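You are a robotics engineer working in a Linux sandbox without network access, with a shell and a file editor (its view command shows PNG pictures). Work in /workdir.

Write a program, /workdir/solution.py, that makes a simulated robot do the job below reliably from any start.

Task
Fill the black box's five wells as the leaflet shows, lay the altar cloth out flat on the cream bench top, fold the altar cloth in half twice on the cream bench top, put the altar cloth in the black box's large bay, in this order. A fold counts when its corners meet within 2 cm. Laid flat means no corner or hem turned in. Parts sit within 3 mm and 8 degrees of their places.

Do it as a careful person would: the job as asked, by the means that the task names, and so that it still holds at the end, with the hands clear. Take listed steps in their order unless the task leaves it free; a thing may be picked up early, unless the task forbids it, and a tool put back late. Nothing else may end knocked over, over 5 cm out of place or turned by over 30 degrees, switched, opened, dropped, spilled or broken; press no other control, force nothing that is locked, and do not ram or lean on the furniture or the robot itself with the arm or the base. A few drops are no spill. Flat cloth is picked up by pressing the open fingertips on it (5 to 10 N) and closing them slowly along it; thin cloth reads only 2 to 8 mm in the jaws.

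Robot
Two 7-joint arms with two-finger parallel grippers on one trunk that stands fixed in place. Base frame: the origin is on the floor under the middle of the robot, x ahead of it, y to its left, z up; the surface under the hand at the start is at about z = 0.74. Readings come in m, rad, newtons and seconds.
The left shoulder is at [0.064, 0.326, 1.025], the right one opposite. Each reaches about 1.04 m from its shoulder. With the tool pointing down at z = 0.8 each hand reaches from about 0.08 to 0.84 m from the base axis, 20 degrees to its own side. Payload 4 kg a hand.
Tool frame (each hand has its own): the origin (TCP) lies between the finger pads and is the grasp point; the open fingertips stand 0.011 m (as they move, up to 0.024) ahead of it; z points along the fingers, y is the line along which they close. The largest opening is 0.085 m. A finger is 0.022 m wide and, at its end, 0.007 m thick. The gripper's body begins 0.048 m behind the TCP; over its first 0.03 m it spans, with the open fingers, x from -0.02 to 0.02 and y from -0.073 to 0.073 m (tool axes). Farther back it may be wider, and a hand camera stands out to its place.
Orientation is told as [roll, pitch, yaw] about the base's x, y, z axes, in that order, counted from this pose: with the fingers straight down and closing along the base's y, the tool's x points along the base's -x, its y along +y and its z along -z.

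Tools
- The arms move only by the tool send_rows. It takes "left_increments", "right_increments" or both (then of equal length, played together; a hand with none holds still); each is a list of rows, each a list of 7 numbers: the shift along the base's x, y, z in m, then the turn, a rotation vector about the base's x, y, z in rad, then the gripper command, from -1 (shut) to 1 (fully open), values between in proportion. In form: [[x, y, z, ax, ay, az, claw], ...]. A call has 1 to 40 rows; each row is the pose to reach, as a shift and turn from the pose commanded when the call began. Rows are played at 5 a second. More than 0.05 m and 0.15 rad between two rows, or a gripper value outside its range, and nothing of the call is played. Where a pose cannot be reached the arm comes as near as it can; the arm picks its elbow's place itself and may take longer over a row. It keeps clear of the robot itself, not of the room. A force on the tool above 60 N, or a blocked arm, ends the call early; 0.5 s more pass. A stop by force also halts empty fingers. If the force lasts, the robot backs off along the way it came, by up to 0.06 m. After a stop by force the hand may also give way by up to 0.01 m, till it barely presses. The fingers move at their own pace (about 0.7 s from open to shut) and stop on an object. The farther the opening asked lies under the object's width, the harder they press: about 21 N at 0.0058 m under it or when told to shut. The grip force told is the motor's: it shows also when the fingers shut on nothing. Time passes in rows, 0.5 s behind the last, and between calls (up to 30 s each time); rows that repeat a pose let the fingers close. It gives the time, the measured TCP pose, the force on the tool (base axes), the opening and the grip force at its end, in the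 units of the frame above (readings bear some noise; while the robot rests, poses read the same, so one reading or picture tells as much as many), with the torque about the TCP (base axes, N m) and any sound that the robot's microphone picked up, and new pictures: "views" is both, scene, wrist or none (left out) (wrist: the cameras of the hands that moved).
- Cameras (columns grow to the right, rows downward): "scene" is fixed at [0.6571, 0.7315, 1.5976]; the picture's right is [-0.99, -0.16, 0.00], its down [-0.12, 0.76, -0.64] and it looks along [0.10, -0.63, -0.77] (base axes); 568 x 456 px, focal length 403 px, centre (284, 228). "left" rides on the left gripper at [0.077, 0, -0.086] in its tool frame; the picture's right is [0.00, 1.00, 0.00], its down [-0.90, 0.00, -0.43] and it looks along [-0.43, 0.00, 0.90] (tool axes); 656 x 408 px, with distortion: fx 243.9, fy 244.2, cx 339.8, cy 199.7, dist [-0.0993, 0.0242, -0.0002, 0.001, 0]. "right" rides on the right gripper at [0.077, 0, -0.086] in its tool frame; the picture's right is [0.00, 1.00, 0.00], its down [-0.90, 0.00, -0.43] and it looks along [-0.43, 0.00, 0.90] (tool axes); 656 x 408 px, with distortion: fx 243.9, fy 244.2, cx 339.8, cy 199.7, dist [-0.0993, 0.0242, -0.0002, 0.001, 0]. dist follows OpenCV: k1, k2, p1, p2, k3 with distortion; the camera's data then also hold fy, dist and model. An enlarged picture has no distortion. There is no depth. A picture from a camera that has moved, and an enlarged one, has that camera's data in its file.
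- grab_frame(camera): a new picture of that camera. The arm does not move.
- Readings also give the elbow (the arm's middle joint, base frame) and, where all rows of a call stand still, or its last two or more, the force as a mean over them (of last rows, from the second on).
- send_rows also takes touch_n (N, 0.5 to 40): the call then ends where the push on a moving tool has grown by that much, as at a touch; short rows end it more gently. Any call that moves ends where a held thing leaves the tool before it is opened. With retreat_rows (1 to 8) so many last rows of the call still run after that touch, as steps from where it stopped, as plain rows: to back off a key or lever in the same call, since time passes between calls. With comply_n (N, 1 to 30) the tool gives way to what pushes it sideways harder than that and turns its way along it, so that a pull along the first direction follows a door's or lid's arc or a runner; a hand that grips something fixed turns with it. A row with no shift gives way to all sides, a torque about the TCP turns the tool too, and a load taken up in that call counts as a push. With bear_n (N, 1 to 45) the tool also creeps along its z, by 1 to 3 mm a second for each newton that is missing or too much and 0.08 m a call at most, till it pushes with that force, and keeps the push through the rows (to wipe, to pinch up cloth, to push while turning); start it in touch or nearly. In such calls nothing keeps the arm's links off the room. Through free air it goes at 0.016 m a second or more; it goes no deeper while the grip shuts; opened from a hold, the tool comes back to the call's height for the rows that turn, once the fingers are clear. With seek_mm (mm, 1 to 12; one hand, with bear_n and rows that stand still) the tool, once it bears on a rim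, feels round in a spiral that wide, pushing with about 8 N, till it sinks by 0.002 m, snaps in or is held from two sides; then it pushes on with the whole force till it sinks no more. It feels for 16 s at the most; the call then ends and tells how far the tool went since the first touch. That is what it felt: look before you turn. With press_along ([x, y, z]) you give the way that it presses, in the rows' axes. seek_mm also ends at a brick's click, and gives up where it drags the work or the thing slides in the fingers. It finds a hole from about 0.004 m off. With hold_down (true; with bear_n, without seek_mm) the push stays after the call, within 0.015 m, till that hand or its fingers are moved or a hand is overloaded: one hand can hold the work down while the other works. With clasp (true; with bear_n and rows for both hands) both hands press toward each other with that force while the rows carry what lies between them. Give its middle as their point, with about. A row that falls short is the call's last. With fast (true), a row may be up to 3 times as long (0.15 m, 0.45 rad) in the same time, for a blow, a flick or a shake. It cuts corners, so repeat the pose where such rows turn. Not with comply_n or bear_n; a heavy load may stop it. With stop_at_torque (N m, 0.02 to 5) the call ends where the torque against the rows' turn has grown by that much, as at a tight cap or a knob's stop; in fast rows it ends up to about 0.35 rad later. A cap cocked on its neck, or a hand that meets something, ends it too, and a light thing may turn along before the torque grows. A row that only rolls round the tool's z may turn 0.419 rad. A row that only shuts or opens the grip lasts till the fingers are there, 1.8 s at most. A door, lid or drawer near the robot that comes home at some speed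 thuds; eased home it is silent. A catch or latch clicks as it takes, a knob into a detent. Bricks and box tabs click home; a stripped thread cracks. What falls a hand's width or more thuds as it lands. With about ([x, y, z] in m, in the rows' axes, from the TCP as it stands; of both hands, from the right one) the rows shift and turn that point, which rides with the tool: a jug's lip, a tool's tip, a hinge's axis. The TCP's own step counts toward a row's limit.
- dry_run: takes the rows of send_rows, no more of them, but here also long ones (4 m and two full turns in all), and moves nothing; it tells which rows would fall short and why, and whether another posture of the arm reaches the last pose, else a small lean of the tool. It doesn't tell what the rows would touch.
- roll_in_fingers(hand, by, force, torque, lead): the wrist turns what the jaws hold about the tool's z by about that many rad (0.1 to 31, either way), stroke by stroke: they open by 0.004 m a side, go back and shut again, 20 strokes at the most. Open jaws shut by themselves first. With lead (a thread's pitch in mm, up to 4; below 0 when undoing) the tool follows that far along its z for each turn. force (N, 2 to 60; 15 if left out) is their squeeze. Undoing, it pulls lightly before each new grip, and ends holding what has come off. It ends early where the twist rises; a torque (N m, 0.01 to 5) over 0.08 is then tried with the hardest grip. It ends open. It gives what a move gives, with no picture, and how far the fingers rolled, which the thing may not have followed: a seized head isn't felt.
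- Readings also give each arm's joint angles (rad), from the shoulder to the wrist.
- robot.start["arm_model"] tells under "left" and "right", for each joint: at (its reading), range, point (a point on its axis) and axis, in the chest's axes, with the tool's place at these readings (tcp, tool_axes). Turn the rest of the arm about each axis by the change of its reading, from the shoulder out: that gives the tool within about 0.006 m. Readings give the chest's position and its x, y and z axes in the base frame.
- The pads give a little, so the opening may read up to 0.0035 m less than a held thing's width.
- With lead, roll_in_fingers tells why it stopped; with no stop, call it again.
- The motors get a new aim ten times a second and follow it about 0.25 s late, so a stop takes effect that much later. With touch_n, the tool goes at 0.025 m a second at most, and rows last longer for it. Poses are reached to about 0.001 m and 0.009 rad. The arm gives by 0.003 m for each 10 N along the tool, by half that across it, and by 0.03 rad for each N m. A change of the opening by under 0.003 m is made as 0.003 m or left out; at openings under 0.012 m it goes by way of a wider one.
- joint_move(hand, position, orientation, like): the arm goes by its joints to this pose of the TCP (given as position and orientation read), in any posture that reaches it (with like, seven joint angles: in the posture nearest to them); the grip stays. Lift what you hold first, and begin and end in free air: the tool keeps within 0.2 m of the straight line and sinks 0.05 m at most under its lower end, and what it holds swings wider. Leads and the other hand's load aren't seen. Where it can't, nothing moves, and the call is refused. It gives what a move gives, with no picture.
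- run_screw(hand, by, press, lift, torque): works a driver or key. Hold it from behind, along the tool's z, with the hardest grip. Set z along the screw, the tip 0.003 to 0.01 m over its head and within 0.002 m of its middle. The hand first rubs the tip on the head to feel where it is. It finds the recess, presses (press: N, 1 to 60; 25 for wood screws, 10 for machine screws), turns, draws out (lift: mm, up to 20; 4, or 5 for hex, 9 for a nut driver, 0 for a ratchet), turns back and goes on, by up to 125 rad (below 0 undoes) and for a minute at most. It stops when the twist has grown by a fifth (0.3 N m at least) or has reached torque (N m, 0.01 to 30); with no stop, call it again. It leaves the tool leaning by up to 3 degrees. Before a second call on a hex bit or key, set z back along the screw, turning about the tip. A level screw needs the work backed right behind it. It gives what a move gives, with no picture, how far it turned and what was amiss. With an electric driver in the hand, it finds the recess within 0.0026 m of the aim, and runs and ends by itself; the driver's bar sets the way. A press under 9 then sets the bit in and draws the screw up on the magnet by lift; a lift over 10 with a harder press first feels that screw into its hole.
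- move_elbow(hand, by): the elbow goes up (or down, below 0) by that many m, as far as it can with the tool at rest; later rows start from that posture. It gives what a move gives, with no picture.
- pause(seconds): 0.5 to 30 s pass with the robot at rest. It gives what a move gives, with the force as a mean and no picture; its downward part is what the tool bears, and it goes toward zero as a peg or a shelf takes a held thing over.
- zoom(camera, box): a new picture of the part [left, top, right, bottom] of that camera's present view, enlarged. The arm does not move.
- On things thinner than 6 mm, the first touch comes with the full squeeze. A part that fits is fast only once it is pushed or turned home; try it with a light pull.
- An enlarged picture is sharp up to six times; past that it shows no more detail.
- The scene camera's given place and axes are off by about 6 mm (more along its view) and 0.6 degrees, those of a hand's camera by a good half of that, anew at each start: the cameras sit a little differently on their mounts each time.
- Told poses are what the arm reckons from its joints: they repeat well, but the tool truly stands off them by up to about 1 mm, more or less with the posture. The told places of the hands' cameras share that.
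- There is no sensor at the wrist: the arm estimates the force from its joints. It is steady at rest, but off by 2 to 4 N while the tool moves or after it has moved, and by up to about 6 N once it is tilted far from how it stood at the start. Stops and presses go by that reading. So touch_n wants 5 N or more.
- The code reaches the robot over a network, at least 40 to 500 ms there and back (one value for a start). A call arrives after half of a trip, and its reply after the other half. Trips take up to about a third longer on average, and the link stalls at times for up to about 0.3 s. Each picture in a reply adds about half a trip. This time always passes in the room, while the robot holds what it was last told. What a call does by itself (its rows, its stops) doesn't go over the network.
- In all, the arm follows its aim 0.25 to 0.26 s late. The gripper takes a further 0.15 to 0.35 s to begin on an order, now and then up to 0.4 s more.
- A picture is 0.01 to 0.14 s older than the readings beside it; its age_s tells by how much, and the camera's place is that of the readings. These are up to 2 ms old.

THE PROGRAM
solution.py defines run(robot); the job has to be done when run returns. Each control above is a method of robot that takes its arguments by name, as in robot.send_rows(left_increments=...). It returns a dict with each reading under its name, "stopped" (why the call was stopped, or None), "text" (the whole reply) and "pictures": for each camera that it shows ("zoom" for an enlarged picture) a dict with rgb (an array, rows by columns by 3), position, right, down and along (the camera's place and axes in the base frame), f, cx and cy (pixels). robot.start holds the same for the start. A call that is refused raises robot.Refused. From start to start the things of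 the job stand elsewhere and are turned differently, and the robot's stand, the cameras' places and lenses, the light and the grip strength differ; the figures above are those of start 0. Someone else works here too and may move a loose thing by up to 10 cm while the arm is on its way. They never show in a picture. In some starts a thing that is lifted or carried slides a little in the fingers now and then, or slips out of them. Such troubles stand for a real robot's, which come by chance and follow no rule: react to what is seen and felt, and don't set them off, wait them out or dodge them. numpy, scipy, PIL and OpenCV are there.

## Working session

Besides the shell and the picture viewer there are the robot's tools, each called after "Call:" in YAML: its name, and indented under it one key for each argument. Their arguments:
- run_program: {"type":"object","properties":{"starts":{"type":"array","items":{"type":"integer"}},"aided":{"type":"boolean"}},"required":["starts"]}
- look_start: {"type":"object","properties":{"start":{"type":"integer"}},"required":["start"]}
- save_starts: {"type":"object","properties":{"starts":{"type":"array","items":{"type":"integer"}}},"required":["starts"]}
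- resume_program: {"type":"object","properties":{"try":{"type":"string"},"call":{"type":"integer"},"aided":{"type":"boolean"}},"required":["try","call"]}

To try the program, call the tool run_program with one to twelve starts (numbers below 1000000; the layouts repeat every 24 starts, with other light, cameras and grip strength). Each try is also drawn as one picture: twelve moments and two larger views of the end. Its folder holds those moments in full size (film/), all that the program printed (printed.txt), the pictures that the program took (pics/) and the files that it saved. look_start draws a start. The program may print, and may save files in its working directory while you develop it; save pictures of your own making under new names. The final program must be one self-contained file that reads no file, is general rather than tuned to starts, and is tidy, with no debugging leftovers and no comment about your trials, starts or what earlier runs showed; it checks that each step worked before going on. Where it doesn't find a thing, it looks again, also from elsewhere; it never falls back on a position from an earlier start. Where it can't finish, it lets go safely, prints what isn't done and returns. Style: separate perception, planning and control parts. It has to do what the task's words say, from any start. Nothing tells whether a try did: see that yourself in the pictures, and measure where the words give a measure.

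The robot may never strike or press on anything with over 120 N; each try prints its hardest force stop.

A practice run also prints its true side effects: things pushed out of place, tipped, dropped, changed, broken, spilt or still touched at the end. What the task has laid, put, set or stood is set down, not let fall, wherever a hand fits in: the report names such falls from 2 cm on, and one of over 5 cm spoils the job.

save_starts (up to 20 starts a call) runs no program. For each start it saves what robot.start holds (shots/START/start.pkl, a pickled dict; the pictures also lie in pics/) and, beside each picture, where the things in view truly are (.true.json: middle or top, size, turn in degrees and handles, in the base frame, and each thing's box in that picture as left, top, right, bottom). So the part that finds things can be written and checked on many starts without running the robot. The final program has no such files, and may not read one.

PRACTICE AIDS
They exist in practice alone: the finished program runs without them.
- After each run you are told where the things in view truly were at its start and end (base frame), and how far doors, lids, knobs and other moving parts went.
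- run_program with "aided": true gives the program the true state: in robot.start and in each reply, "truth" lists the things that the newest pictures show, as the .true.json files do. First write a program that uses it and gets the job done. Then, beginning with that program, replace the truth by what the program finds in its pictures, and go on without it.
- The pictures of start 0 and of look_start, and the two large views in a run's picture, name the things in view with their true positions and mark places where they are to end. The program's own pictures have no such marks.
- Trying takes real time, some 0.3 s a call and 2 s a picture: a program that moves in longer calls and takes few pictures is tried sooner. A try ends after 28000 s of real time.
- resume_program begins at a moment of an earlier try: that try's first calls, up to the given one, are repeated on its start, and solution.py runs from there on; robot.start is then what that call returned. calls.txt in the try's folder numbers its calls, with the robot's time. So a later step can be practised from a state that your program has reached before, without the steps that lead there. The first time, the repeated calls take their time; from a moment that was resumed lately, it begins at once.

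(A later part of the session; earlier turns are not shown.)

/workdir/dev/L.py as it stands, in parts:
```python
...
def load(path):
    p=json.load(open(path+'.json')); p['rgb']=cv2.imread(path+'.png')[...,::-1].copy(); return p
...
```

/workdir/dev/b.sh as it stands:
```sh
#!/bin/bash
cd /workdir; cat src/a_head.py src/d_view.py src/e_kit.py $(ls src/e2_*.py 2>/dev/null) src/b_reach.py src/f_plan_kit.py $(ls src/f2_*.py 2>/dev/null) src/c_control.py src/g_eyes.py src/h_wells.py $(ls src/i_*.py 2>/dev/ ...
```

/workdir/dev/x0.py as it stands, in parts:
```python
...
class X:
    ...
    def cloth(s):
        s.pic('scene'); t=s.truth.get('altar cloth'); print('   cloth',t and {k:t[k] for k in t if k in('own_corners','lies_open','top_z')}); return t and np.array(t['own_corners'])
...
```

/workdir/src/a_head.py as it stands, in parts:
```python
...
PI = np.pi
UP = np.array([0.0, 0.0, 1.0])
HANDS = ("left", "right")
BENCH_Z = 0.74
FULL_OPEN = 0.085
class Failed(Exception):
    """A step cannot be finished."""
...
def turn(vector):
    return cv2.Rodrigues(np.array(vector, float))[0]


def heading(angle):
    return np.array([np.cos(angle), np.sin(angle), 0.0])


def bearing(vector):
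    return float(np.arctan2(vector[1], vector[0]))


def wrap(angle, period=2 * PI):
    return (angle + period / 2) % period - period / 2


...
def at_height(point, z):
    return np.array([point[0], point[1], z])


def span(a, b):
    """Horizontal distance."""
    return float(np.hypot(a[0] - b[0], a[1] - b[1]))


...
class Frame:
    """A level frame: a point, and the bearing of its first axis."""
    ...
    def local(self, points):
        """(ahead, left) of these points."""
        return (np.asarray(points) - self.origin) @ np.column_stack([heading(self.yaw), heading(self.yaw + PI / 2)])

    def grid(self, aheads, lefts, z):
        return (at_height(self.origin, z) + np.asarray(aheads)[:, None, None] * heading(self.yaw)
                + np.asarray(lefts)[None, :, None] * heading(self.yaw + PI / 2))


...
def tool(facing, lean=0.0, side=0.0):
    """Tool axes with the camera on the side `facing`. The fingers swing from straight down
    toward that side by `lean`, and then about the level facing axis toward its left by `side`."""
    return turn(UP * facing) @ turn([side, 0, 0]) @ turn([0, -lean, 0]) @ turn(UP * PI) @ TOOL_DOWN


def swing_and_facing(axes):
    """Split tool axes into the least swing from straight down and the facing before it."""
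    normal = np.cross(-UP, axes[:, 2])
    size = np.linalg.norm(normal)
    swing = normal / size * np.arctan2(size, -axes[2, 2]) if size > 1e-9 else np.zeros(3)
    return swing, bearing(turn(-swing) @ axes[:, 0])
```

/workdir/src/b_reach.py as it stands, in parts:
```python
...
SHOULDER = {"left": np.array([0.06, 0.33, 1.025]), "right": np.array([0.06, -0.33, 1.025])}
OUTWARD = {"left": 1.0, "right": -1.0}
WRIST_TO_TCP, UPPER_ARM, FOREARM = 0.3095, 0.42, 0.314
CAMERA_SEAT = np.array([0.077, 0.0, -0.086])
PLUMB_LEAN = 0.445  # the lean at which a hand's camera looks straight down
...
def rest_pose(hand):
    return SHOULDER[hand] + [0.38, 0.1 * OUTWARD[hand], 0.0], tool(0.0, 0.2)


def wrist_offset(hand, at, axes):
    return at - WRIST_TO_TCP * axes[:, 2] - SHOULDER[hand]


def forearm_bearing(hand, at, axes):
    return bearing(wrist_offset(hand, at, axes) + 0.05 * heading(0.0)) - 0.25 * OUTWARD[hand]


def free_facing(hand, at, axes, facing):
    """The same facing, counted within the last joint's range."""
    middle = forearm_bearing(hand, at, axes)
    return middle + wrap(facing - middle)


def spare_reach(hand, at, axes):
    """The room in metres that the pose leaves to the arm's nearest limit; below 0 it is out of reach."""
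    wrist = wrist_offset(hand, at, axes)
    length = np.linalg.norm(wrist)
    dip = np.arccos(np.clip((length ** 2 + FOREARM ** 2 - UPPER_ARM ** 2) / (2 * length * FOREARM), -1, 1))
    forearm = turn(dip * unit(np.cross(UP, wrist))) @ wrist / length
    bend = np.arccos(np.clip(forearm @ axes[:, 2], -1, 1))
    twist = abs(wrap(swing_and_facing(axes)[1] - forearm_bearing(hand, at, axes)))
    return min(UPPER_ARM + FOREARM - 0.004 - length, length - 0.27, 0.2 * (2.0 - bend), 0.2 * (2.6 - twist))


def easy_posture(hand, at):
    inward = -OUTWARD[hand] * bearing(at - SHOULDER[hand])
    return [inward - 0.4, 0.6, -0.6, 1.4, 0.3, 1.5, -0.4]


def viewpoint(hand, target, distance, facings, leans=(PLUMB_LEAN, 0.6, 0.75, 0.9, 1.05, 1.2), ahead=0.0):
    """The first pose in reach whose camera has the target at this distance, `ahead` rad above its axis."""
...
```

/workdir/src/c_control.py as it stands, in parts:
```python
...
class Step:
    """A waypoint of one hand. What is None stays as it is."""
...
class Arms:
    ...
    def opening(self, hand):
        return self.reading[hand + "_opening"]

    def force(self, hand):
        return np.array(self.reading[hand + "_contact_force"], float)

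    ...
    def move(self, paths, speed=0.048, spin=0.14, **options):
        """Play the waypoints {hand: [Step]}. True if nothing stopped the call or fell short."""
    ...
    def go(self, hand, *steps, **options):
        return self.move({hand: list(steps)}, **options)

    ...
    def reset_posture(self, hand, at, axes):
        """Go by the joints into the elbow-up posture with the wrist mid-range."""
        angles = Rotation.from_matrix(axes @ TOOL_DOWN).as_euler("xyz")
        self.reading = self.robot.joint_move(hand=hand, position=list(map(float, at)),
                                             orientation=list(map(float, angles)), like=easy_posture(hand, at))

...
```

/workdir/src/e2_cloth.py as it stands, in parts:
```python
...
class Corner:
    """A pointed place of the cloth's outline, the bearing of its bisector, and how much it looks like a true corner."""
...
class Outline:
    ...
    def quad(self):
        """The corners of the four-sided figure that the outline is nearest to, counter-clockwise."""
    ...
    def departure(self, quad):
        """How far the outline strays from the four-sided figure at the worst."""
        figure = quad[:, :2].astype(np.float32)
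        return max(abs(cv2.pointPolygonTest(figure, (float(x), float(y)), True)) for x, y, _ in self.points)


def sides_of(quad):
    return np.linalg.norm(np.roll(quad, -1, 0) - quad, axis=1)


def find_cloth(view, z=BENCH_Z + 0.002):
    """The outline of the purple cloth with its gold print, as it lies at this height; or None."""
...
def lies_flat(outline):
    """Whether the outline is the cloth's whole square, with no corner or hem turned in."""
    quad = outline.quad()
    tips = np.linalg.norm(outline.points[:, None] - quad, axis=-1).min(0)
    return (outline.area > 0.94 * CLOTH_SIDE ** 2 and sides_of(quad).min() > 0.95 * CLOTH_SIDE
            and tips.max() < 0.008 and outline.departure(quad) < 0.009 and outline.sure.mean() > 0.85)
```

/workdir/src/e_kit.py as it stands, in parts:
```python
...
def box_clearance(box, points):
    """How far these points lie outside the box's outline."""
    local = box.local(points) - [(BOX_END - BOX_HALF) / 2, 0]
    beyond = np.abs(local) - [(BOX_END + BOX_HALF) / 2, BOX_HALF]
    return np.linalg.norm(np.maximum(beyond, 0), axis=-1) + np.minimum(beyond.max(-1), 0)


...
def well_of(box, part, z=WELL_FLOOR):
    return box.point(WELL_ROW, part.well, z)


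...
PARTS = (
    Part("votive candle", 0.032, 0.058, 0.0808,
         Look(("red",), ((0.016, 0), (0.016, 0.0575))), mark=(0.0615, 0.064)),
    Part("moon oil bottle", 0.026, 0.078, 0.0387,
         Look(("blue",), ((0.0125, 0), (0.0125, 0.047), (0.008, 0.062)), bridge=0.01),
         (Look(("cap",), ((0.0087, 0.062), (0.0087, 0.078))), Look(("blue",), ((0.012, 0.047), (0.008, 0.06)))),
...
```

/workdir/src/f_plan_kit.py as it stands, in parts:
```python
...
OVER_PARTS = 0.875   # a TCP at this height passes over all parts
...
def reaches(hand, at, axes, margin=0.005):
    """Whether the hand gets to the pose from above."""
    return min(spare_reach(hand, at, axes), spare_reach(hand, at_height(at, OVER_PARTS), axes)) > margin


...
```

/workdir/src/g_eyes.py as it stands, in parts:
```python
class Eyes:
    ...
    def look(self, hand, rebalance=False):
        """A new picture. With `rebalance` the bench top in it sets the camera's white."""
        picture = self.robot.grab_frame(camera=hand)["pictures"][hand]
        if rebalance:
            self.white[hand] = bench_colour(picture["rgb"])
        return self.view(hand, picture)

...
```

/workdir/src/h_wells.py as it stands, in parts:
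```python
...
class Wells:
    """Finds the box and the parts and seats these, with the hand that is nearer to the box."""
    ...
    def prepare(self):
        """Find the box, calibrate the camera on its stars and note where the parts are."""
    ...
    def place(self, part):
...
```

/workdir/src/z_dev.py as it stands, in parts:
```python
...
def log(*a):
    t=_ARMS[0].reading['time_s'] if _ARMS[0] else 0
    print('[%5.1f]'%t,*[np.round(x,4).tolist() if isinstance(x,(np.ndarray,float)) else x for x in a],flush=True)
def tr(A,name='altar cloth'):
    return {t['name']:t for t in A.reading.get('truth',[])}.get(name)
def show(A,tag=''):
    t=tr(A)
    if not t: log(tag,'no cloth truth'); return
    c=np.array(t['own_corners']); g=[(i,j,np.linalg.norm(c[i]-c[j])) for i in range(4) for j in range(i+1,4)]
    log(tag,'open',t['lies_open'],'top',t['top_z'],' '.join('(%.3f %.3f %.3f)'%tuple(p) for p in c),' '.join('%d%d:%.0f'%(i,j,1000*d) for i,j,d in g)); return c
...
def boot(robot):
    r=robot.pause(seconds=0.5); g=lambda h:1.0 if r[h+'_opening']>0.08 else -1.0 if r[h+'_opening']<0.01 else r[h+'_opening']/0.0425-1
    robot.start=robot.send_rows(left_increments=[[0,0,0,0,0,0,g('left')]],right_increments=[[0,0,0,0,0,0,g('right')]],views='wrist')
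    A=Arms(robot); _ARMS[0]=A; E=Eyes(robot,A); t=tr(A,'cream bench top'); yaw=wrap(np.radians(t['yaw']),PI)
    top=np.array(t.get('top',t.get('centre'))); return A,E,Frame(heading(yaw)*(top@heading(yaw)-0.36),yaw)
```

```bash
cd /workdir && cat > src/f2_plan_cloth.py <<'E'


# ======================================================================================
# Planning: the cloth
# ======================================================================================

TOUCH_Z = 0.765     # of the TCP when the fingertips stand on the bench
HELD_BELOW = 0.018  # from the TCP down to the pinched cloth
TIGHT, ROOMY = 0.004, 0.02  # reach to spare for a move to be made now, and for one that is only foreseen
CORNER_INSET, CORNER_LEAN, TAUT_SPAN = 0.035, 0.35, 0.245


@dataclass(frozen=True)
class Sweep:
    """How hanging cloth is laid down. Each waypoint gives the held line's distance from where it ends, its height,
    the hands' tilt toward the trailing cloth and how much more they may swing for reach. The cloth then covers
    `width`, from `lead` before the held line to `trail` behind it."""
    waypoints: tuple
    lead: float
    trail: float
    width: float


SPREAD = Sweep(((0.32, 1.075, 0.5, 1.0), (0.29, 1.035, 0.5, 1.0), (0.16, 0.915, 0.4, 0.8), (0.05, 0.805, 0.15, 0.4),
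                (0.0, 0.771, 0.0, 0.3)), 0.025, 0.291, 0.316)
FIRST_FOLD = Sweep(((0.19, 0.935, 0.0, 0.5), (0.175, 0.905, 0.0, 0.5), (0.12, 0.845, 0.0, 0.4), (0.05, 0.795, 0.0, 0.3),
                    (0.0, 0.772, 0.0, 0.2)), 0.0, 0.158, 0.316)
SECOND_FOLD = Sweep(((0.24, 0.92, 0.0, 0.4), (0.23, 0.90, 0.3, 0.4), (0.13, 0.87, 0.3, 0.3), (0.0, 0.783, 0.3, 0.2)),
                    0.0, 0.155, 0.158)
STOW = Sweep(((0.16, 0.955, 0.0, 0.5), (0.16, 0.909, 0.3, 0.4), (0.12, 0.879, 0.3, 0.3), (0.05, 0.824, 0.3, 0.2),
              (0.0, 0.784, 0.3, 0.1)), 0.015, 0.14, 0.158)


def tipped(way, angle):
    """The turn that swings downward fingers toward this bearing."""
    return turn(-angle * heading(way + PI / 2))


def hands_apart(poses):
    """Whether the two hands and their forearms keep clear of each other."""
    bodies = []
    for hand, (at, axes) in poses.items():
        wrist = at - WRIST_TO_TCP * axes[:, 2]
        forearm = forearm_way(wrist - SHOULDER[hand])
        bodies.append(np.array([at - back * axes[:, 2] for back in (0.05, 0.12, 0.2, WRIST_TO_TCP)]
                               + [wrist - back * forearm for back in (0.1, 0.2, 0.3)] + [at + axes @ CAMERA_SEAT]))
    radii = np.array([0.05, 0.055, 0.055, 0.06, 0.06, 0.06, 0.06, 0.03])
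    return len(bodies) < 2 or (np.linalg.norm(bodies[0][:, None] - bodies[1], axis=-1) > radii[:, None] + radii).all()


@dataclass
class Pinch:
    """Where the fingers gather a ridge of cloth, the bearing of the ridge on the camera's side and the lean along it."""
    point: np.ndarray
    facing: float
    lean: float

    def pose(self, z=TOUCH_Z):
        return at_height(self.point, z), tool(self.facing, self.lean)


def pinches_along(hand, point, ridge, leans, margin):
    """The pinches in reach whose fingers lean along the ridge by these angles; the camera stays on the upper side."""
    options = [Pinch(point, wrap(ridge + flip), lean * np.cos(flip)) for lean in leans for flip in (0.0, PI)]
    return [pinch for pinch in options if pinch.lean > -0.2 and reaches(hand, *pinch.pose(), margin)]


@dataclass
class Hold:
    """The pinches {hand: Pinch} that hold the cloth, and a frame on their line that heads the way it is to trail."""
    pinches: dict
    line: Frame

    def poses(self, line, z, tilt, slack, margin):
        """The hands' poses with the held line brought to `line` at this height, or None."""
        poses = {}
        for hand, pinch in self.pinches.items():
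            point = line.point(*self.line.local(pinch.point), z - HELD_BELOW)
            held = -HELD_BELOW * pinch.pose()[1][2]
            axes = tipped(line.yaw, tilt) @ tool(pinch.facing + line.yaw - self.line.yaw, pinch.lean)
            swings = (tipped(bearing(point - SHOULDER[hand]), swing) @ axes for swing in np.arange(0, slack + 0.01, 0.1))
            poses[hand] = next(((point - swung @ held, swung) for swung in swings
                                if spare_reach(hand, point - swung @ held, swung) > margin), None)
            if not poses[hand]:
                return None
        return poses if hands_apart(poses) else None

    def route(self, goal, sweep, margin):
        """The hands' poses from the lift on until the cloth is laid with its held line on `goal`, or None."""
        back, top, tilt, slack = sweep.waypoints[0]
        swing, hang = wrap(goal.yaw - self.line.yaw), goal.point(back, 0, 0)
        stations = [(Frame((1 - share) * self.line.origin + share * hang, self.line.yaw + share * swing),
                     top, share * tilt, slack) for share in np.linspace(0, 1, 2 + int(abs(swing) / 0.35))[:-1]]
        stations += [(Frame(goal.point(back, 0, 0), goal.yaw), *rest) for back, *rest in sweep.waypoints]
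        route = []
        for station in reversed(stations):
            route.insert(0, self.poses(*station, margin))
            if not route[0]:
                return None
        return route


def footprint(goal, sweep, trail=None):
    """The laid cloth's corners, counter-clockwise from the left end of the held side."""
    lead, trail, half = -sweep.lead, trail or sweep.trail, sweep.width / 2
    return np.array([goal.point(*corner, BENCH_Z) for corner in ((lead, half), (lead, -half), (trail, -half), (trail, half))])


class Layout:
    """Plans where on the bench the cloth is worked, so that each later step stays in reach."""

    def __init__(self, bench, box, box_hand):
        self.bench, self.box, self.box_hand = bench, box, box_hand

    def is_free(self, quad):
        """Whether the four-sided patch lies on the bench's front half, with room for the hands beside the box."""
        rim = np.vstack([np.linspace(a, b, 8) for a, b in zip(quad, np.roll(quad, 1, 0))])
        wells = np.array([well_of(self.box, part) for part in PARTS])
        aheads = self.bench.local(rim)[:, 0]
        return (0.012 < aheads.min() and aheads.max() < 0.38 and box_clearance(self.box, rim).min() > 0.04
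                and np.linalg.norm(rim[:, None] - wells, axis=-1).min() > 0.11)

    def goals(self, hold, sweep):
        """Free places for the held line, those first that need little turning and lie before the robot."""
        options = []
        for quarter, ahead, left in itertools.product(range(4), (0.02, 0.05, 0.1), np.arange(-0.6, 0.61, 0.03)):
            way, depth = self.bench.yaw + quarter * PI / 2, sweep.lead + sweep.trail
            middle = self.bench.point(ahead + (sweep.width if quarter % 2 else depth) / 2, left, BENCH_Z)
            cost = abs(middle[1]) + 2 * ahead + 0.1 * abs(wrap(way - hold.line.yaw))
            options.append((cost, Frame(middle + (sweep.lead - depth / 2) * heading(way), way)))
        for _, goal in sorted(options, key=lambda option: option[0]):
            if self.is_free(footprint(goal, sweep, max(sweep.trail, sweep.waypoints[1][0]))):
                yield goal

    def lay(self, hold, sweep, margin, then=None):
        """A goal and the route that lays the held cloth there; `then` must be possible with its footprint."""
        for goal in self.goals(hold, sweep):
            route = hold.route(goal, sweep, margin)
            if route and (not then or then(footprint(goal, sweep))):
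                return goal, route
        return None

    # ---- spreading

    @staticmethod
    def corner_pinches(hand, corner):
        point = corner.point + CORNER_INSET * heading(corner.inward)
        return [pinch for askew in (0.0, 0.5, -0.5) for pinch in
                pinches_along(hand, point, corner.inward + askew, (CORNER_LEAN, 0.1, 0.6, -0.35, -0.6), TIGHT)]

    @staticmethod
    def squared(pinches, corners, width):
        """The hold on two corners, counter-clockwise {hand: Corner}, as it is once their edge is this wide."""
        first, second = (pinches[hand].point for hand in corners)
        line, square = Frame((first + second) / 2, bearing(second - first) + PI / 2), {}
        for (hand, corner), side in zip(corners.items(), (1, -1)):
            flipped = np.cos(pinches[hand].facing - corner.inward) < 0
            square[hand] = Pinch(line.point(0, side * width / 2, 0), line.yaw - side * PI / 4 + PI * flipped,
                                 0.0 if flipped else CORNER_LEAN)
        return Hold(square, line)

    def spread(self, first, second):
        """Which hand takes which of two neighbouring corners, and how: ({hand: Corner}, {hand: Pinch}) or None."""
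        for hands in sorted(itertools.permutations(HANDS), key=lambda hands: (second.point - first.point)[1] * OUTWARD[hands[0]]):
            corners = dict(zip(hands, (first, second)))
            for pair in itertools.product(*(self.corner_pinches(hand, corners[hand])[:4] for hand in hands)):
                pinches = dict(zip(hands, pair))
                hold = self.squared(pinches, corners, TAUT_SPAN)
                if (hands_apart({hand: pinch.pose() for hand, pinch in pinches.items()})
                        and all(turns_freely(hand, pinches[hand], hold.pinches[hand]) for hand in hands)
                        and hold.poses(hold.line, 0.86, 0.0, 0.6, TIGHT) and self.lay_flat(hold)):
                    return corners, pinches
        return None

    def lay_flat(self, hold):
        return self.lay(hold, SPREAD, TIGHT, lambda quad: self.first_fold(quad, ROOMY))

    # ---- folding

    def holds_across(self, ends, insets, leans, margin):
        """The two-hand holds on the line between these ends; each hand's leans count inward."""
        way = bearing(ends[1] - ends[0])
        for hands in sorted(itertools.permutations(HANDS), key=lambda hands: np.sin(way) * OUTWARD[hands[0]]):
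            options = [pinches_along(hand, end + inset * heading(inward), inward, choice, margin)[:2]
                       for hand, end, inset, inward, choice in zip(hands, ends, insets, (way, way + PI), leans)]
            for pair in itertools.product(*options):
                if hands_apart({hand: pinch.pose() for hand, pinch in zip(hands, pair)}):
                    for side in (1, -1):
                        yield Hold(dict(zip(hands, pair)), Frame((ends[0] + ends[1]) / 2, way + side * PI / 2))

    def first_fold(self, quad, margin):
        """The hold, goal and route that fold the flat cloth, or None."""
        middles, leans = (quad + np.roll(quad, -1, 0)) / 2, (0.35, 0.15, 0.55, -0.1, -0.35)
        holds = [hold for k in (0, 1) for hold in self.holds_across(middles[k::2], (0.026, 0.026), (leans, leans), margin)]
        for hold in sorted(holds, key=lambda hold: -np.cos(hold.line.yaw - self.bench.yaw)):
            plan = self.lay(hold, FIRST_FOLD, margin, lambda quad: self.second_fold(quad, ROOMY))
            if plan:
                return hold, *plan
        return None

    def second_fold(self, quad, margin):
        """The same for the halved cloth, whose crease runs between its first two corners. The crease's hand comes first."""
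        ends = (quad[0] + quad[1]) / 2, (quad[2] + quad[3]) / 2
        for hold in self.holds_across(ends, (0.018, 0.02), ((0.5, 0.6), (0.08, 0.3, -0.15)), margin):
            plan = self.lay(hold, SECOND_FOLD, margin, lambda quad: self.stow(quad, ROOMY))
            if plan:
                return hold, *plan
        return None

    def stow(self, quad, margin):
        """The hold on the last crease, between the first two corners, and the goal and route into the bay; or None."""
        hand, way = self.box_hand, bearing(quad[1] - quad[0]) + PI / 2
        point = (quad[0] + quad[1]) / 2 + 0.032 * heading(way)
        for pinch in pinches_along(hand, point, way + PI / 2, (0.0, 0.3, -0.3, 0.55, -0.55), margin + 0.03):
            hold = Hold({hand: pinch}, Frame(point, way))
            plan = self.into_bay(hold, margin)
            if plan:
                return hold, *plan
        return None

    def into_bay(self, hold, margin):
        """The cloth never leads toward the wells, where the hand would meet the parts."""
        ways = self.box.yaw + np.array([0.0, PI / 2, -PI / 2])
        for way in sorted(ways, key=lambda way: abs(wrap(way - hold.line.yaw))):
            goal = Frame(self.box.origin - (STOW.trail - STOW.lead) / 2 * heading(way), way)
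            route = hold.route(goal, STOW, margin)
            if route:
                return goal, route
        return None


def turns_freely(hand, before, after):
    """Whether the wrist gets from one pinch's facing to the other's the short way round."""
    return abs(free_facing(hand, *before.pose(), before.facing) - free_facing(hand, *after.pose(), after.facing)) < PI
E
python3 - <<'E'
import re
p='/workdir/src/b_reach.py'; s=open(p).read()
old=s[s.index('def spare_reach'):s.index('def easy_posture')]
new='''def forearm_way(wrist):
    """The forearm's direction, elbow up, with the wrist at this offset from the shoulder."""
    length, level = np.linalg.norm(wrist), np.hypot(wrist[0], wrist[1])
    dip = np.arccos(np.clip((length ** 2 + FOREARM ** 2 - UPPER_ARM ** 2) / (2 * length * FOREARM), -1, 1))
    slope = np.arctan2(wrist[2], level) - dip
    return np.array([wrist[0] / level * np.cos(slope), wrist[1] / level * np.cos(slope), np.sin(slope)])


def spare_reach(hand, at, axes):
    """The room in metres that the pose leaves to the arm's nearest limit; below 0 it is out of reach."""
    wrist = wrist_offset(hand, at, axes)
    length = np.linalg.norm(wrist)
    if length > UPPER_ARM + FOREARM:
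        return UPPER_ARM + FOREARM - 0.004 - length
    bend = np.arccos(np.clip(forearm_way(wrist) @ axes[:, 2], -1, 1))
    twist = abs(wrap(swing_and_facing(axes)[1] - forearm_bearing(hand, at, axes)))
    return min(UPPER_ARM + FOREARM - 0.004 - length, length - 0.27, 0.2 * (2.0 - bend), 0.2 * (2.6 - twist))


'''
s=s.replace(old,new); open(p,'w').write(s)
p='/workdir/src/a_head.py'; s=open(p).read()
s=s.replace("    normal = np.cross(-UP, axes[:, 2])\n","    normal = np.array([axes[1, 2], -axes[0, 2], 0.0])\n")
open(p,'w').write(s)
E
cat > dev/m13.py <<'E'
import sys,time; sys.path.insert(0,'dev'); from L import *
g=src('a_head','d_view','e_kit','e2_cloth','b_reach','f_plan_kit','f2_plan_cloth'); globals().update(g)
def world(s):
    T={}
    for f in glob.glob(f'shots/{s}/pics/*.true.json'):
        j=json.load(open(f))
        for t in (j if isinstance(j,list) else j['things']): T[t['name']]=t
    b=T['cream bench top']; yaw=wrap(np.radians(b['yaw']),PI); top=np.array(b.get('top',b.get('centre')))
    bench=Frame(heading(yaw)*(top@heading(yaw)-0.36),yaw)
    bx=T['altar kit box']; by=np.radians(bx['yaw']); box=Frame(at_height(np.array(bx['centre'])-0.026*heading(by),0.745),by)
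    return bench,box,np.array(T['altar cloth']['own_corners'])
def fmt(bench,plan):
    hold,goal,route=plan
    return '%s turn %.0f goal %s way %.0f'%({h[0]:(bench.local(p.point).round(2).tolist(),round(np.degrees(wrap(p.facing-bench.yaw))),round(p.lean,2)) for h,p in hold.pinches.items()},np.degrees(wrap(goal.yaw-hold.line.yaw)),bench.local(goal.origin).round(2).tolist(),np.degrees(wrap(goal.yaw-bench.yaw)))
if __name__=='__main__':
  for s in map(int,sys.argv[1:]):
    bench,box,c=world(s); L=Layout(bench,box,'right'); print('== start',s)
    C=[Corner(c[0],bench.yaw-1.0,1),Corner(c[1],bench.yaw+0.6,1),Corner(c[2]+0.15*heading(bench.yaw-1.9),bench.yaw+1.1,1)]
    for i in (0,1):
        t=time.process_time(); r=L.spread(C[i],C[i+1]); print('pair',i,bool(r),'%.1f s'%(time.process_time()-t))
        if not r: continue
        hold=L.squared(r[1],r[0],TAUT_SPAN); goal,route=L.lay_flat(hold); print('  spread',fmt(bench,(hold,goal,route)))
        p=L.first_fold(footprint(goal,SPREAD),TIGHT); print('  fold1',fmt(bench,p))
        p=L.second_fold(footprint(p[1],FIRST_FOLD),TIGHT); print('  fold2',fmt(bench,p))
        p=L.stow(footprint(p[1],SECOND_FOLD),TIGHT); print('  stow',fmt(bench,p))
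E
timeout 500 python3 dev/m13.py 9 3 14 22
```

```text
== start 9
pair 0 True 0.1 s
  spread {'l': ([0.09, 0.41], -29, 0.35), 'r': ([0.15, 0.18], 61, 0.35)} turn -16 goal [0.04, 0.0] way 0
  fold1 {'r': ([0.18, -0.13], 90, np.float64(0.35)), 'l': ([0.18, 0.13], -90, np.float64(0.35))} turn 0 goal [0.02, 0.0] way 0
  fold2 {'l': ([0.04, 0.0], 0, np.float64(0.5)), 'r': ([0.16, 0.0], 0, np.float64(-0.08))} turn -90 goal [0.02, 0.0] way 0
  stow {'r': ([0.05, 0.0], 90, np.float64(0.0))} turn 1 goal [0.15, -0.34] way 1
pair 1 True 0.1 s
  spread {'l': ([0.14, 0.28], -48, 0.35), 'r': ([0.12, 0.03], 42, 0.35)} turn 3 goal [0.04, 0.0] way 0
  fold1 {'r': ([0.18, -0.13], 90, np.float64(0.35)), 'l': ([0.18, 0.13], -90, np.float64(0.35))} turn 0 goal [0.02, 0.0] way 0
  fold2 {'l': ([0.04, 0.0], 0, np.float64(0.5)), 'r': ([0.16, 0.0], 0, np.float64(-0.08))} turn -90 goal [0.02, 0.0] way 0
  stow {'r': ([0.05, 0.0], 90, np.float64(0.0))} turn 1 goal [0.15, -0.34] way 1
== start 3
pair 0 True 0.5 s
  spread {'l': ([0.09, 0.46], -29, 0.35), 'r': ([0.15, 0.23], 61, 0.35)} turn -16 goal [0.04, 0.0] way 0
  fold1 {'r': ([0.18, -0.13], 90, np.float64(0.35)), 'l': ([0.18, 0.13], -90, np.float64(0.35))} turn 0 goal [0.02, 0.0] way 0
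  fold2 {'r': ([0.04, 0.0], 0, np.float64(0.6)), 'l': ([0.16, 0.0], 0, np.float64(0.15))} turn 0 goal [0.1, 0.01] way 90
  stow {'r': ([0.1, 0.04], 0, np.float64(0.3))} turn -93 goal [0.17, -0.35] way -3
pair 1 True 0.4 s
  spread {'l': ([0.14, 0.33], -48, 0.35), 'r': ([0.12, 0.08], 42, 0.35)} turn 3 goal [0.04, 0.0] way 0
  fold1 {'r': ([0.18, -0.13], 90, np.float64(0.35)), 'l': ([0.18, 0.13], -90, np.float64(0.35))} turn 0 goal [0.02, 0.0] way 0
  fold2 {'r': ([0.04, 0.0], 0, np.float64(0.6)), 'l': ([0.16, 0.0], 0, np.float64(0.15))} turn 0 goal [0.1, 0.01] way 90
  stow {'r': ([0.1, 0.04], 0, np.float64(0.3))} turn -93 goal [0.17, -0.35] way -3
== start 14
pair 0 True 0.7 s
  spread {'l': ([0.09, 0.46], -29, 0.35), 'r': ([0.15, 0.23], 61, 0.35)} turn -16 goal [0.04, 0.12] way 0
  fold1 {'r': ([0.18, -0.01], 90, np.float64(0.35)), 'l': ([0.18, 0.25], -90, np.float64(0.35))} turn 0 goal [0.02, 0.15] way 0
  fold2 {'r': ([0.04, 0.15], 0, np.float64(0.6)), 'l': ([0.16, 0.15], 0, np.float64(0.15))} turn 90 goal [0.02, 0.21] way 0
  stow {'r': ([0.05, 0.21], 90, np.float64(0.55))} turn -8 goal [0.17, -0.19] way -8
pair 1 True 0.6 s
  spread {'l': ([0.14, 0.33], -48, 0.35), 'r': ([0.12, 0.08], 42, 0.35)} turn 3 goal [0.04, 0.12] way 0
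  fold1 {'r': ([0.18, -0.01], 90, np.float64(0.35)), 'l': ([0.18, 0.25], -90, np.float64(0.35))} turn 0 goal [0.02, 0.15] way 0
  fold2 {'r': ([0.04, 0.15], 0, np.float64(0.6)), 'l': ([0.16, 0.15], 0, np.float64(0.15))} turn 90 goal [0.02, 0.21] way 0
  stow {'r': ([0.05, 0.21], 90, np.float64(0.55))} turn -8 goal [0.17, -0.19] way -8
== start 22
pair 0 False 0.0 s
pair 1 True 0.0 s
  spread {'l': ([0.14, 0.43], -48, 0.35), 'r': ([0.12, 0.18], 42, 0.35)} turn 3 goal [0.04, 0.09] way 0
  fold1 {'r': ([0.18, -0.04], 90, np.float64(0.35)), 'l': ([0.18, 0.22], -90, np.float64(0.35))} turn 0 goal [0.02, 0.09] way 0
  fold2 {'r': ([0.04, 0.09], 0, np.float64(0.6)), 'l': ([0.16, 0.09], 0, np.float64(-0.08))} turn 0 goal [0.1, 0.2] way -90
  stow {'r': ([0.1, 0.17], 0, np.float64(0.55))} turn -2 goal [0.21, -0.16] way -92
```

```bash
cd /workdir && cat > src/i_cloth.py <<'E'


# ======================================================================================
# Control: the cloth
# ======================================================================================

PINCH_OPEN, HELD_OPENING = 0.042, 0.0008
OVER_CLOTH = 0.85


class Cloth:
    """Lays the cloth flat, folds it twice and puts it in the bay."""

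    def __init__(self, arms, eyes, wells, lead):
        self.arms, self.eyes, self.wells = arms, eyes, wells
        self.bench, self.place = wells.bench, lead

    @property
    def layout(self):
        return Layout(self.bench, self.wells.box, self.wells.hand)

    # ---- looking

    def poses_over(self, target, distance):
        """Hands and poses that look down on the target; the hand with the calibrated camera is preferred."""
        hands = sorted(HANDS, key=lambda hand: hand != self.wells.hand)
        for leans, hand in itertools.product(((PLUMB_LEAN, 0.55, 0.65), (0.8, 1.0, 1.2)), hands):
            outward = bearing(target - SHOULDER[hand])
            pose = viewpoint(hand, target, distance, (self.bench.yaw, outward), leans, ahead=0.25)
            if pose:
                yield hand, pose

    def view_from_above(self, target, distance):
        for hand, pose in self.poses_over(target, distance):
            goals = {other: pose if other == hand else rest_pose(other) for other in HANDS}
            self.arms.move({other: [Step(at_height(self.arms.place(other), max(self.arms.place(other)[2], OVER_PARTS))),
                                    Step(*goals[other], FULL_OPEN)] for other in HANDS})
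            return self.eyes.look(hand, rebalance=True)
        return None

    def survey(self, distance=0.48, z=BENCH_Z + 0.002):
        """The cloth's outline, seen whole from above."""
        others = [self.bench.point(0.18, left, BENCH_Z) for left in (0.25, 0.0, 0.5, -0.3)]
        for target in others if self.place is None else [self.place, *others]:
            for _ in range(3):
                view = self.view_from_above(at_height(target, BENCH_Z), distance)
                outline = view and find_cloth(view, z)
                if not outline:
                    break
                self.place = outline.middle
                log("survey", self.place, "area", outline.area / CLOTH_SIDE ** 2, "sure", outline.sure.mean())  # DEV
                if outline.sure.mean() > 0.93 or span(target, self.place) < 0.03 and distance >= 0.48:
                    return outline
                target, distance = self.place, 0.48
        raise Failed("the cloth was not found")

    # ---- handling

    def hover(self, pinches, opening=FULL_OPEN):
        arms = self.arms
        return arms.move({hand: [Step(at_height(arms.place(hand), max(arms.place(hand)[2], OVER_CLOTH))),
                                 Step(*pinch.pose(OVER_CLOTH), opening)] for hand, pinch in pinches.items()})

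    def holds(self, hands):
        return all(self.arms.opening(hand) > HELD_OPENING for hand in hands)

    def press(self, pinches, opening):
        """Set the open fingertips on the cloth."""
        arms = self.arms
        if not arms.move({hand: [Step(*pinch.pose(0.795), opening), Step(pinch.pose(0.773)[0])]
                          for hand, pinch in pinches.items()}):
            return False
        arms.move({hand: [Step(pinch.pose(0.755)[0])] for hand, pinch in pinches.items()}, touch_n=6)
        return True

    def ease(self, hands, rise=0.01):
        self.arms.move({hand: [Step(self.arms.place(hand) + rise * UP, rows=2), Step()] for hand in hands})

    def pinch(self, pinches, force):
        """Gather a ridge of cloth in each of these hands. True if all of them hold one."""
        if not self.press(pinches, PINCH_OPEN):
            return False
        self.arms.move({hand: [Step(rows=4), Step(opening=0.0, rows=4), Step()] for hand in pinches}, bear_n=force)
        log("pinch", {h: (self.arms.place(h) - p.pose()[0]).round(4).tolist() + [self.arms.opening(h), self.arms.force(h)[2]] for h, p in pinches.items()})  # DEV
        self.ease(pinches)
        log("pinched", [self.arms.opening(h) for h in pinches]); show(self.arms)  # DEV
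        return self.holds(pinches)

    def follow(self, route, speed=0.03):
        """Play a route of poses. True if the cloth is still held at its end."""
        paths = {hand: [Step(*poses[hand]) for poses in route] for hand in route[0]}
        return self.arms.move(paths, speed=speed) and self.holds(paths)

    def release(self, hands, opening=0.032):
        arms = self.arms
        arms.move({hand: [Step(opening=opening), Step(rows=2), Step(arms.place(hand) - 0.07 * arms.axes(hand)[:, 2])]
                   for hand in hands})
        show(arms, "released")  # DEV

    def lay(self, goal, route, sweep):
        """Lift the held cloth, lay it down along the route and let go."""
        count = len(sweep.waypoints) - 1
        laid = self.follow(route[:-count], 0.04)
        show(self.arms, "hang"); DEBUG and [self.eyes.look(h) for h in route[0]]  # DEV
        laid = laid and self.follow(route[-count:])
        show(self.arms, "laid"); DEBUG and [self.eyes.look(h) for h in route[0]]  # DEV
        self.place = footprint(goal, sweep).mean(0)
        return laid

    def let_go(self):
        """Bring whatever the hands hold down to the bench, and open them."""
        arms = self.arms
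        holding = [hand for hand in HANDS if arms.asked[hand] < 0.01]
        for hand in sorted(holding, key=lambda hand: self.holds([hand])):
            here = arms.place(hand)
            if self.holds([hand]) and here[2] > 0.79:
                ahead, left = self.bench.local(here)
                spot = self.bench.point(np.clip(ahead - 0.7 * (here[2] - TOUCH_Z), 0.05, 0.25), left, 0.78)
                arms.go(hand, Step(at_height(spot, 0.82)), speed=0.03)
                arms.go(hand, Step(spot), touch_n=8)
                self.place = arms.place(hand)
            self.release([hand], PINCH_OPEN)

    # ---- laying flat

    def take_corner(self, hand, corner, pinch):
        """Look at the corner again from close by and pinch it. Returns the corner and pinch as they were, or None."""
        for _ in range(3):
            self.hover({hand: pinch})
            outline = find_cloth(self.eyes.look(hand))
            seen = max(outline.corners() if outline else [], default=None,
                       key=lambda other: other.merit - 15 * span(other.point, corner.point))
            log("corner", hand, corner, seen)  # DEV
            if not seen or span(seen.point, corner.point) > 0.04:
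                return None
            swing = np.clip(wrap(seen.inward - corner.inward), -0.4, 0.4)
            options = [Pinch(seen.point + CORNER_INSET * heading(seen.inward), pinch.facing + share * swing, pinch.lean)
                       for share in (1, 0)]
            pinch = next((option for option in options if reaches(hand, *option.pose(), 0)), None)
            if not pinch:
                return None
            if self.pinch({hand: pinch}, 9):
                return seen, pinch
            self.release([hand], PINCH_OPEN)
            corner = seen
        return None

    def spread(self, corners, pinches):
        """Take two neighbouring corners, draw their edge taut, let the cloth hang and lay it out."""
        arms = self.arms
        self.hover(pinches)
        for hand in sorted(corners, key=lambda hand: corners[hand].merit):
            taken = self.take_corner(hand, corners[hand], pinches[hand])
            if not taken:
                return
            corners[hand], pinches[hand] = taken
        width = span(*(pinch.point for pinch in pinches.values()))
        slack, taut = (Layout.squared(pinches, corners, size) for size in (min(width, 0.2), TAUT_SPAN))
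        route = [hold.poses(hold.line, 0.86, 0.0, 0.6, 0) for hold in (slack, taut)]
        if not (all(route) and self.follow(route[:1])):
            return
        arms.move({hand: [Step(*pose)] for hand, pose in route[1].items()}, touch_n=7)
        width = TAUT_SPAN - sum(span(arms.place(hand), pose[0]) for hand, pose in route[1].items())
        log("stretched", width, [arms.force(h) for h in HANDS], [arms.opening(h) for h in HANDS]); show(arms)  # DEV
        plan = self.holds(HANDS) and self.layout.lay_flat(Layout.squared(pinches, corners, width))
        if plan and self.lay(*plan, SPREAD):
            self.release(HANDS, PINCH_OPEN)

    def pull(self, hand, corner, pinch, goal):
        """Draw one corner out of the heap."""
        taken = self.take_corner(hand, corner, pinch)
        if taken:
            start = self.arms.place(hand)
            self.follow([{hand: (at_height(start + share * (goal.point - start), z), goal.pose()[1])}
                         for share, z in ((0.4, 0.83), (0.85, 0.79), (1, 0.771))])
            self.place = (self.place + goal.point) / 2

    def lay_flat(self):
        """Returns the plan of the first fold once the cloth lies flat where it can be folded."""
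        for attempt in range(12):
            outline = self.survey()
            log("flat?", lies_flat(outline), sides_of(outline.quad()), outline.departure(outline.quad()), [(c.point[:2].round(3).tolist(), round(c.inward, 2), round(c.merit, 2)) for c in outline.corners()]); show(self.arms)  # DEV
            if lies_flat(outline) and self.layout.first_fold(outline.quad(), TIGHT):
                return outline
            pair = self.layout.choose_pair(outline, attempt)
            if pair:
                self.spread(*pair)
            else:
                single = self.layout.choose_pull(outline, attempt)
                if single:
                    self.pull(*single)
            self.let_go()
        raise Failed("the cloth would not lie flat")
E
python3 - <<'E'
p='/workdir/src/f2_plan_cloth.py'; s=open(p).read()
s=s.replace('''    def lay_flat(self, hold):
''','''    def choose_pair(self, outline, attempt):
        """The most promising spread. Later attempts draw lots between close ones, so that none repeats for ever."""
        corners, lots = [corner for corner in outline.corners() if corner.merit > 0.45], np.random.default_rng(attempt)
        pairs = [(first, second) for first, second in zip(corners, corners[1:] + corners[:1])
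                 if 0.13 < span(first.point, second.point) < CLOTH_SIDE + 0.015]
        pairs.sort(key=lambda pair: -pair[0].merit - pair[1].merit - 0.1 * attempt * lots.random()
                   - 0.2 * np.sin(self.bench.yaw - bearing(pair[1].point - pair[0].point)))
        return next(filter(None, itertools.starmap(self.spread, pairs)), None)

    def choose_pull(self, outline, attempt):
        """A hand, a corner, its pinch and the pinch as it ends: the corner is drawn away from the cloth's middle."""
        corners, lots = outline.corners(), np.random.default_rng(attempt)
        corners.sort(key=lambda corner: -corner.merit - 0.15 * attempt * lots.random())
        rim = outline.points[::25]
        corners += [Corner(point, bearing(outline.middle - point), 0.0) for point in lots.permutation(rim)]
        spots = self.bench.grid(np.arange(0.05, 0.33, 0.03), np.arange(-0.6, 0.61, 0.03), BENCH_Z).reshape(-1, 3)
        for corner in corners:
            def cost(spot):
                return (abs(span(spot, outline.middle) - 0.25) + 0.1 * abs(spot[1])
                        + 0.1 * abs(wrap(bearing(outline.middle - spot) - corner.inward)))
            goals = [spot for spot in sorted(spots, key=cost)[:25] if self.is_free(spot + 0.035 * np.array(
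                [heading(k * PI / 2) for k in range(4)]))]
            for goal, hand in itertools.product(goals, sorted(HANDS, key=lambda hand: span(corner.point, SHOULDER[hand]))):
                for pinch in self.corner_pinches(hand, corner)[:2]:
                    end = Pinch(goal, pinch.facing + wrap(bearing(outline.middle - goal) - corner.inward), pinch.lean)
                    if reaches(hand, *end.pose(), TIGHT) and turns_freely(hand, pinch, end):
                        return hand, corner, pinch, end
        return None

    def lay_flat(self, hold):
''')
open(p,'w').write(s)
E
cat >> src/z_dev.py <<'E'
DEBUG=False
def boot2(robot,lead=None):
    A,E,bench=boot(robot); W=Wells(A,E,bench); W.seated=set(PARTS); W.prepare()
    t=tr(A); return A,E,W,Cloth(A,E,W,np.array(t['centre']) if t else None)
E
cat > dev/e43.py <<'E'
DEBUG=True
def run(robot):
    A,E,W,C=boot2(robot)
    A.reset_posture('left',*rest_pose('left'))
    class Stop(Exception): pass
    n=[0]; old=C.survey
    def survey(*a,**k):
        o=old(*a,**k); n[0]+=1
        if n[0]>3: raise Stop
        return o
    C.survey=survey
    try: C.lay_flat()
    except Stop: pass
    show(A,'end'); log('cpu',_time.process_time(),'real',_time.time()-_T0)
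E
dev/b.sh e43; tail -2 runs/040_start8/calls.txt; tail -2 runs/040_start7/calls.txt; tail -2 runs/040_start10/calls.txt; tail -2 runs/041_start4/calls.txt
```

```text
79 138.5 s send_rows
80 138.8 s grab_frame
84 162.5 s send_rows
85 162.9 s grab_frame
85 136.2 s send_rows
86 136.4 s grab_frame
324 624.9 s send_rows
325 625.2 s grab_frame
```

Call:
resume_program:
  try: "040_start3"
  call: 79
  aided: true

```text
start 3: the program ran to its end; ended at 236 s after 52 calls; force stops 0; side effects: none; picture: runs/042_start3/film.png
truly, at the start (base frame, m): altar kit box middle [0.769, -0.378, 0.757], turned -93.0 degrees; votive candle middle [0.592, -0.322, 0.769], turned -90.0 degrees; moon oil bottle middle [0.654, -0.118, 0.779], turned -130.0 degrees; rose salt jar middle [0.582, -0.438, 0.771], turned -107.0 degrees; jade point middle [0.616, -0.261, 0.776], turned -88.0 degrees; incense tube middle [0.617, -0.381, 0.772], turned -115.0 degrees; altar cloth middle [0.727, 0.349, 0.761], its own corners [[0.628, 0.423, 0.742], [0.646, 0.276, 0.741], [0.698, 0.228, 0.741], [0.849, 0.38, 0.741]], 33% lying open; cream bench top top [0.9, 0.05, 0.74], turned -180.0 degrees; black box's large bay top [0.77, -0.352, 0.744], turned 177.0 degrees
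truly, at the end (base frame, m): altar kit box middle [0.769, -0.377, 0.757], turned -93.0 degrees; votive candle middle [0.844, -0.486, 0.781], turned -90.0 degrees; moon oil bottle middle [0.802, -0.483, 0.791], turned -128.0 degrees; rose salt jar middle [0.761, -0.481, 0.783], turned -107.0 degrees; jade point middle [0.721, -0.479, 0.788], turned -63.0 degrees; incense tube middle [0.681, -0.477, 0.784], turned -115.0 degrees; altar cloth middle [0.772, 0.417, 0.754], its own corners [[0.704, 0.47, 0.772], [0.654, 0.293, 0.741], [0.901, 0.291, 0.741], [0.858, 0.591, 0.741]], 55% lying open; cream bench top top [0.9, 0.05, 0.74], turned -180.0 degrees; black box's large bay top [0.771, -0.351, 0.744], turned 177.0 degrees
83, 0.27736972, 0.742     ]), inward=1.4445848989872492, merit=np.float64(0.6354182899895122))
[189.7] pinch {'right': [0.0028, 0.0089, 0.0012, 0.0031, np.float64(11.0)]}
[191.0] pinched [0.0031]
[191.0]  open 0.31 top 0.808 (0.623 0.420 0.742) (0.653 0.291 0.747) (0.698 0.228 0.741) (0.849 0.380 0.741) 01:133 02:206 03:230 12:78 13:215 23:214
[192.1] corner left Corner(point=array([0.63002529, 0.42057225, 0.742     ]), inward=-0.6554839675581245, merit=np.float64(0.6604744740808536)) Corner(point=array([0.62417836, 0.41794297, 0.742     ]), inward=-0.5146166509666589, merit=np.float64(0.4460089470069649))
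[199.4] pinch {'left': [0.0036, -0.0034, 0.0026, 0.0039, np.float64(11.4)]}
[200.6] pinched [0.0035]
[200.6]  open 0.3 top 0.807 (0.640 0.410 0.783) (0.653 0.290 0.747) (0.699 0.227 0.741) (0.872 0.367 0.741) 01:126 02:197 03:240 12:78 13:232 23:223
[202.9] released open 0.31 top 0.807 (0.638 0.398 0.775) (0.653 0.290 0.747) (0.699 0.227 0.741) (0.873 0.366 0.741) 01:113 02:185 03:240 12:78 13:233 23:223
[206.2] released open 0.33 top 0.807 (0.637 0.398 0.774) (0.674 0.274 0.742) (0.699 0.227 0.741) (0.873 0.366 0.741) 01:133 02:185 03:240 12:53 13:219 23:223
[208.6] survey [0.7465, 0.3339, 0.742] area 0.2969 sure 0.9951
[208.6] flat? False [0.1992, 0.1511, 0.2406, 0.1629] 0.0749 [([0.675, 0.277], 1.94, np.float64(0.5)), ([0.702, 0.232], 0.82, np.float64(0.97)), ([0.868, 0.364], -2.93, np.float64(0.91))]
[208.6]  open 0.33 top 0.807 (0.637 0.398 0.774) (0.674 0.274 0.742) (0.699 0.227 0.741) (0.873 0.366 0.741) 01:133 02:185 03:240 12:53 13:219 23:223
[212.6] corner left Corner(point=array([0.86813095, 0.36395216, 0.742     ]), inward=-2.925914894504246, merit=np.float64(0.9134833410439017)) Corner(point=array([0.87068614, 0.36575102, 0.742     ]), inward=-2.903959333430213, merit=np.float64(0.949220126973397))
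[225.0] pinch {'left': [0.0051, 0.0003, 0.0005, 0.0023, np.float64(9.5)]}
[226.3] pinched [0.0023]
[226.3]  open 0.33 top 0.808 (0.652 0.416 0.782) (0.675 0.274 0.742) (0.700 0.227 0.741) (0.874 0.377 0.761) 01:149 02:199 03:226 12:53 13:225 23:231
[232.4] released open 0.55 top 0.796 (0.704 0.470 0.772) (0.654 0.293 0.741) (0.901 0.291 0.741) (0.858 0.591 0.741) 01:187 02:268 03:198 12:247 13:361 23:303
[235.5] survey [0.7964, 0.4181, 0.742] area 0.5034 sure 1.0
[235.5] end open 0.55 top 0.796 (0.704 0.470 0.772) (0.654 0.293 0.741) (0.901 0.291 0.741) (0.858 0.591 0.741) 01:187 02:268 03:198 12:247 13:361 23:303
[235.5] cpu 4.3416 real 519.7881
```

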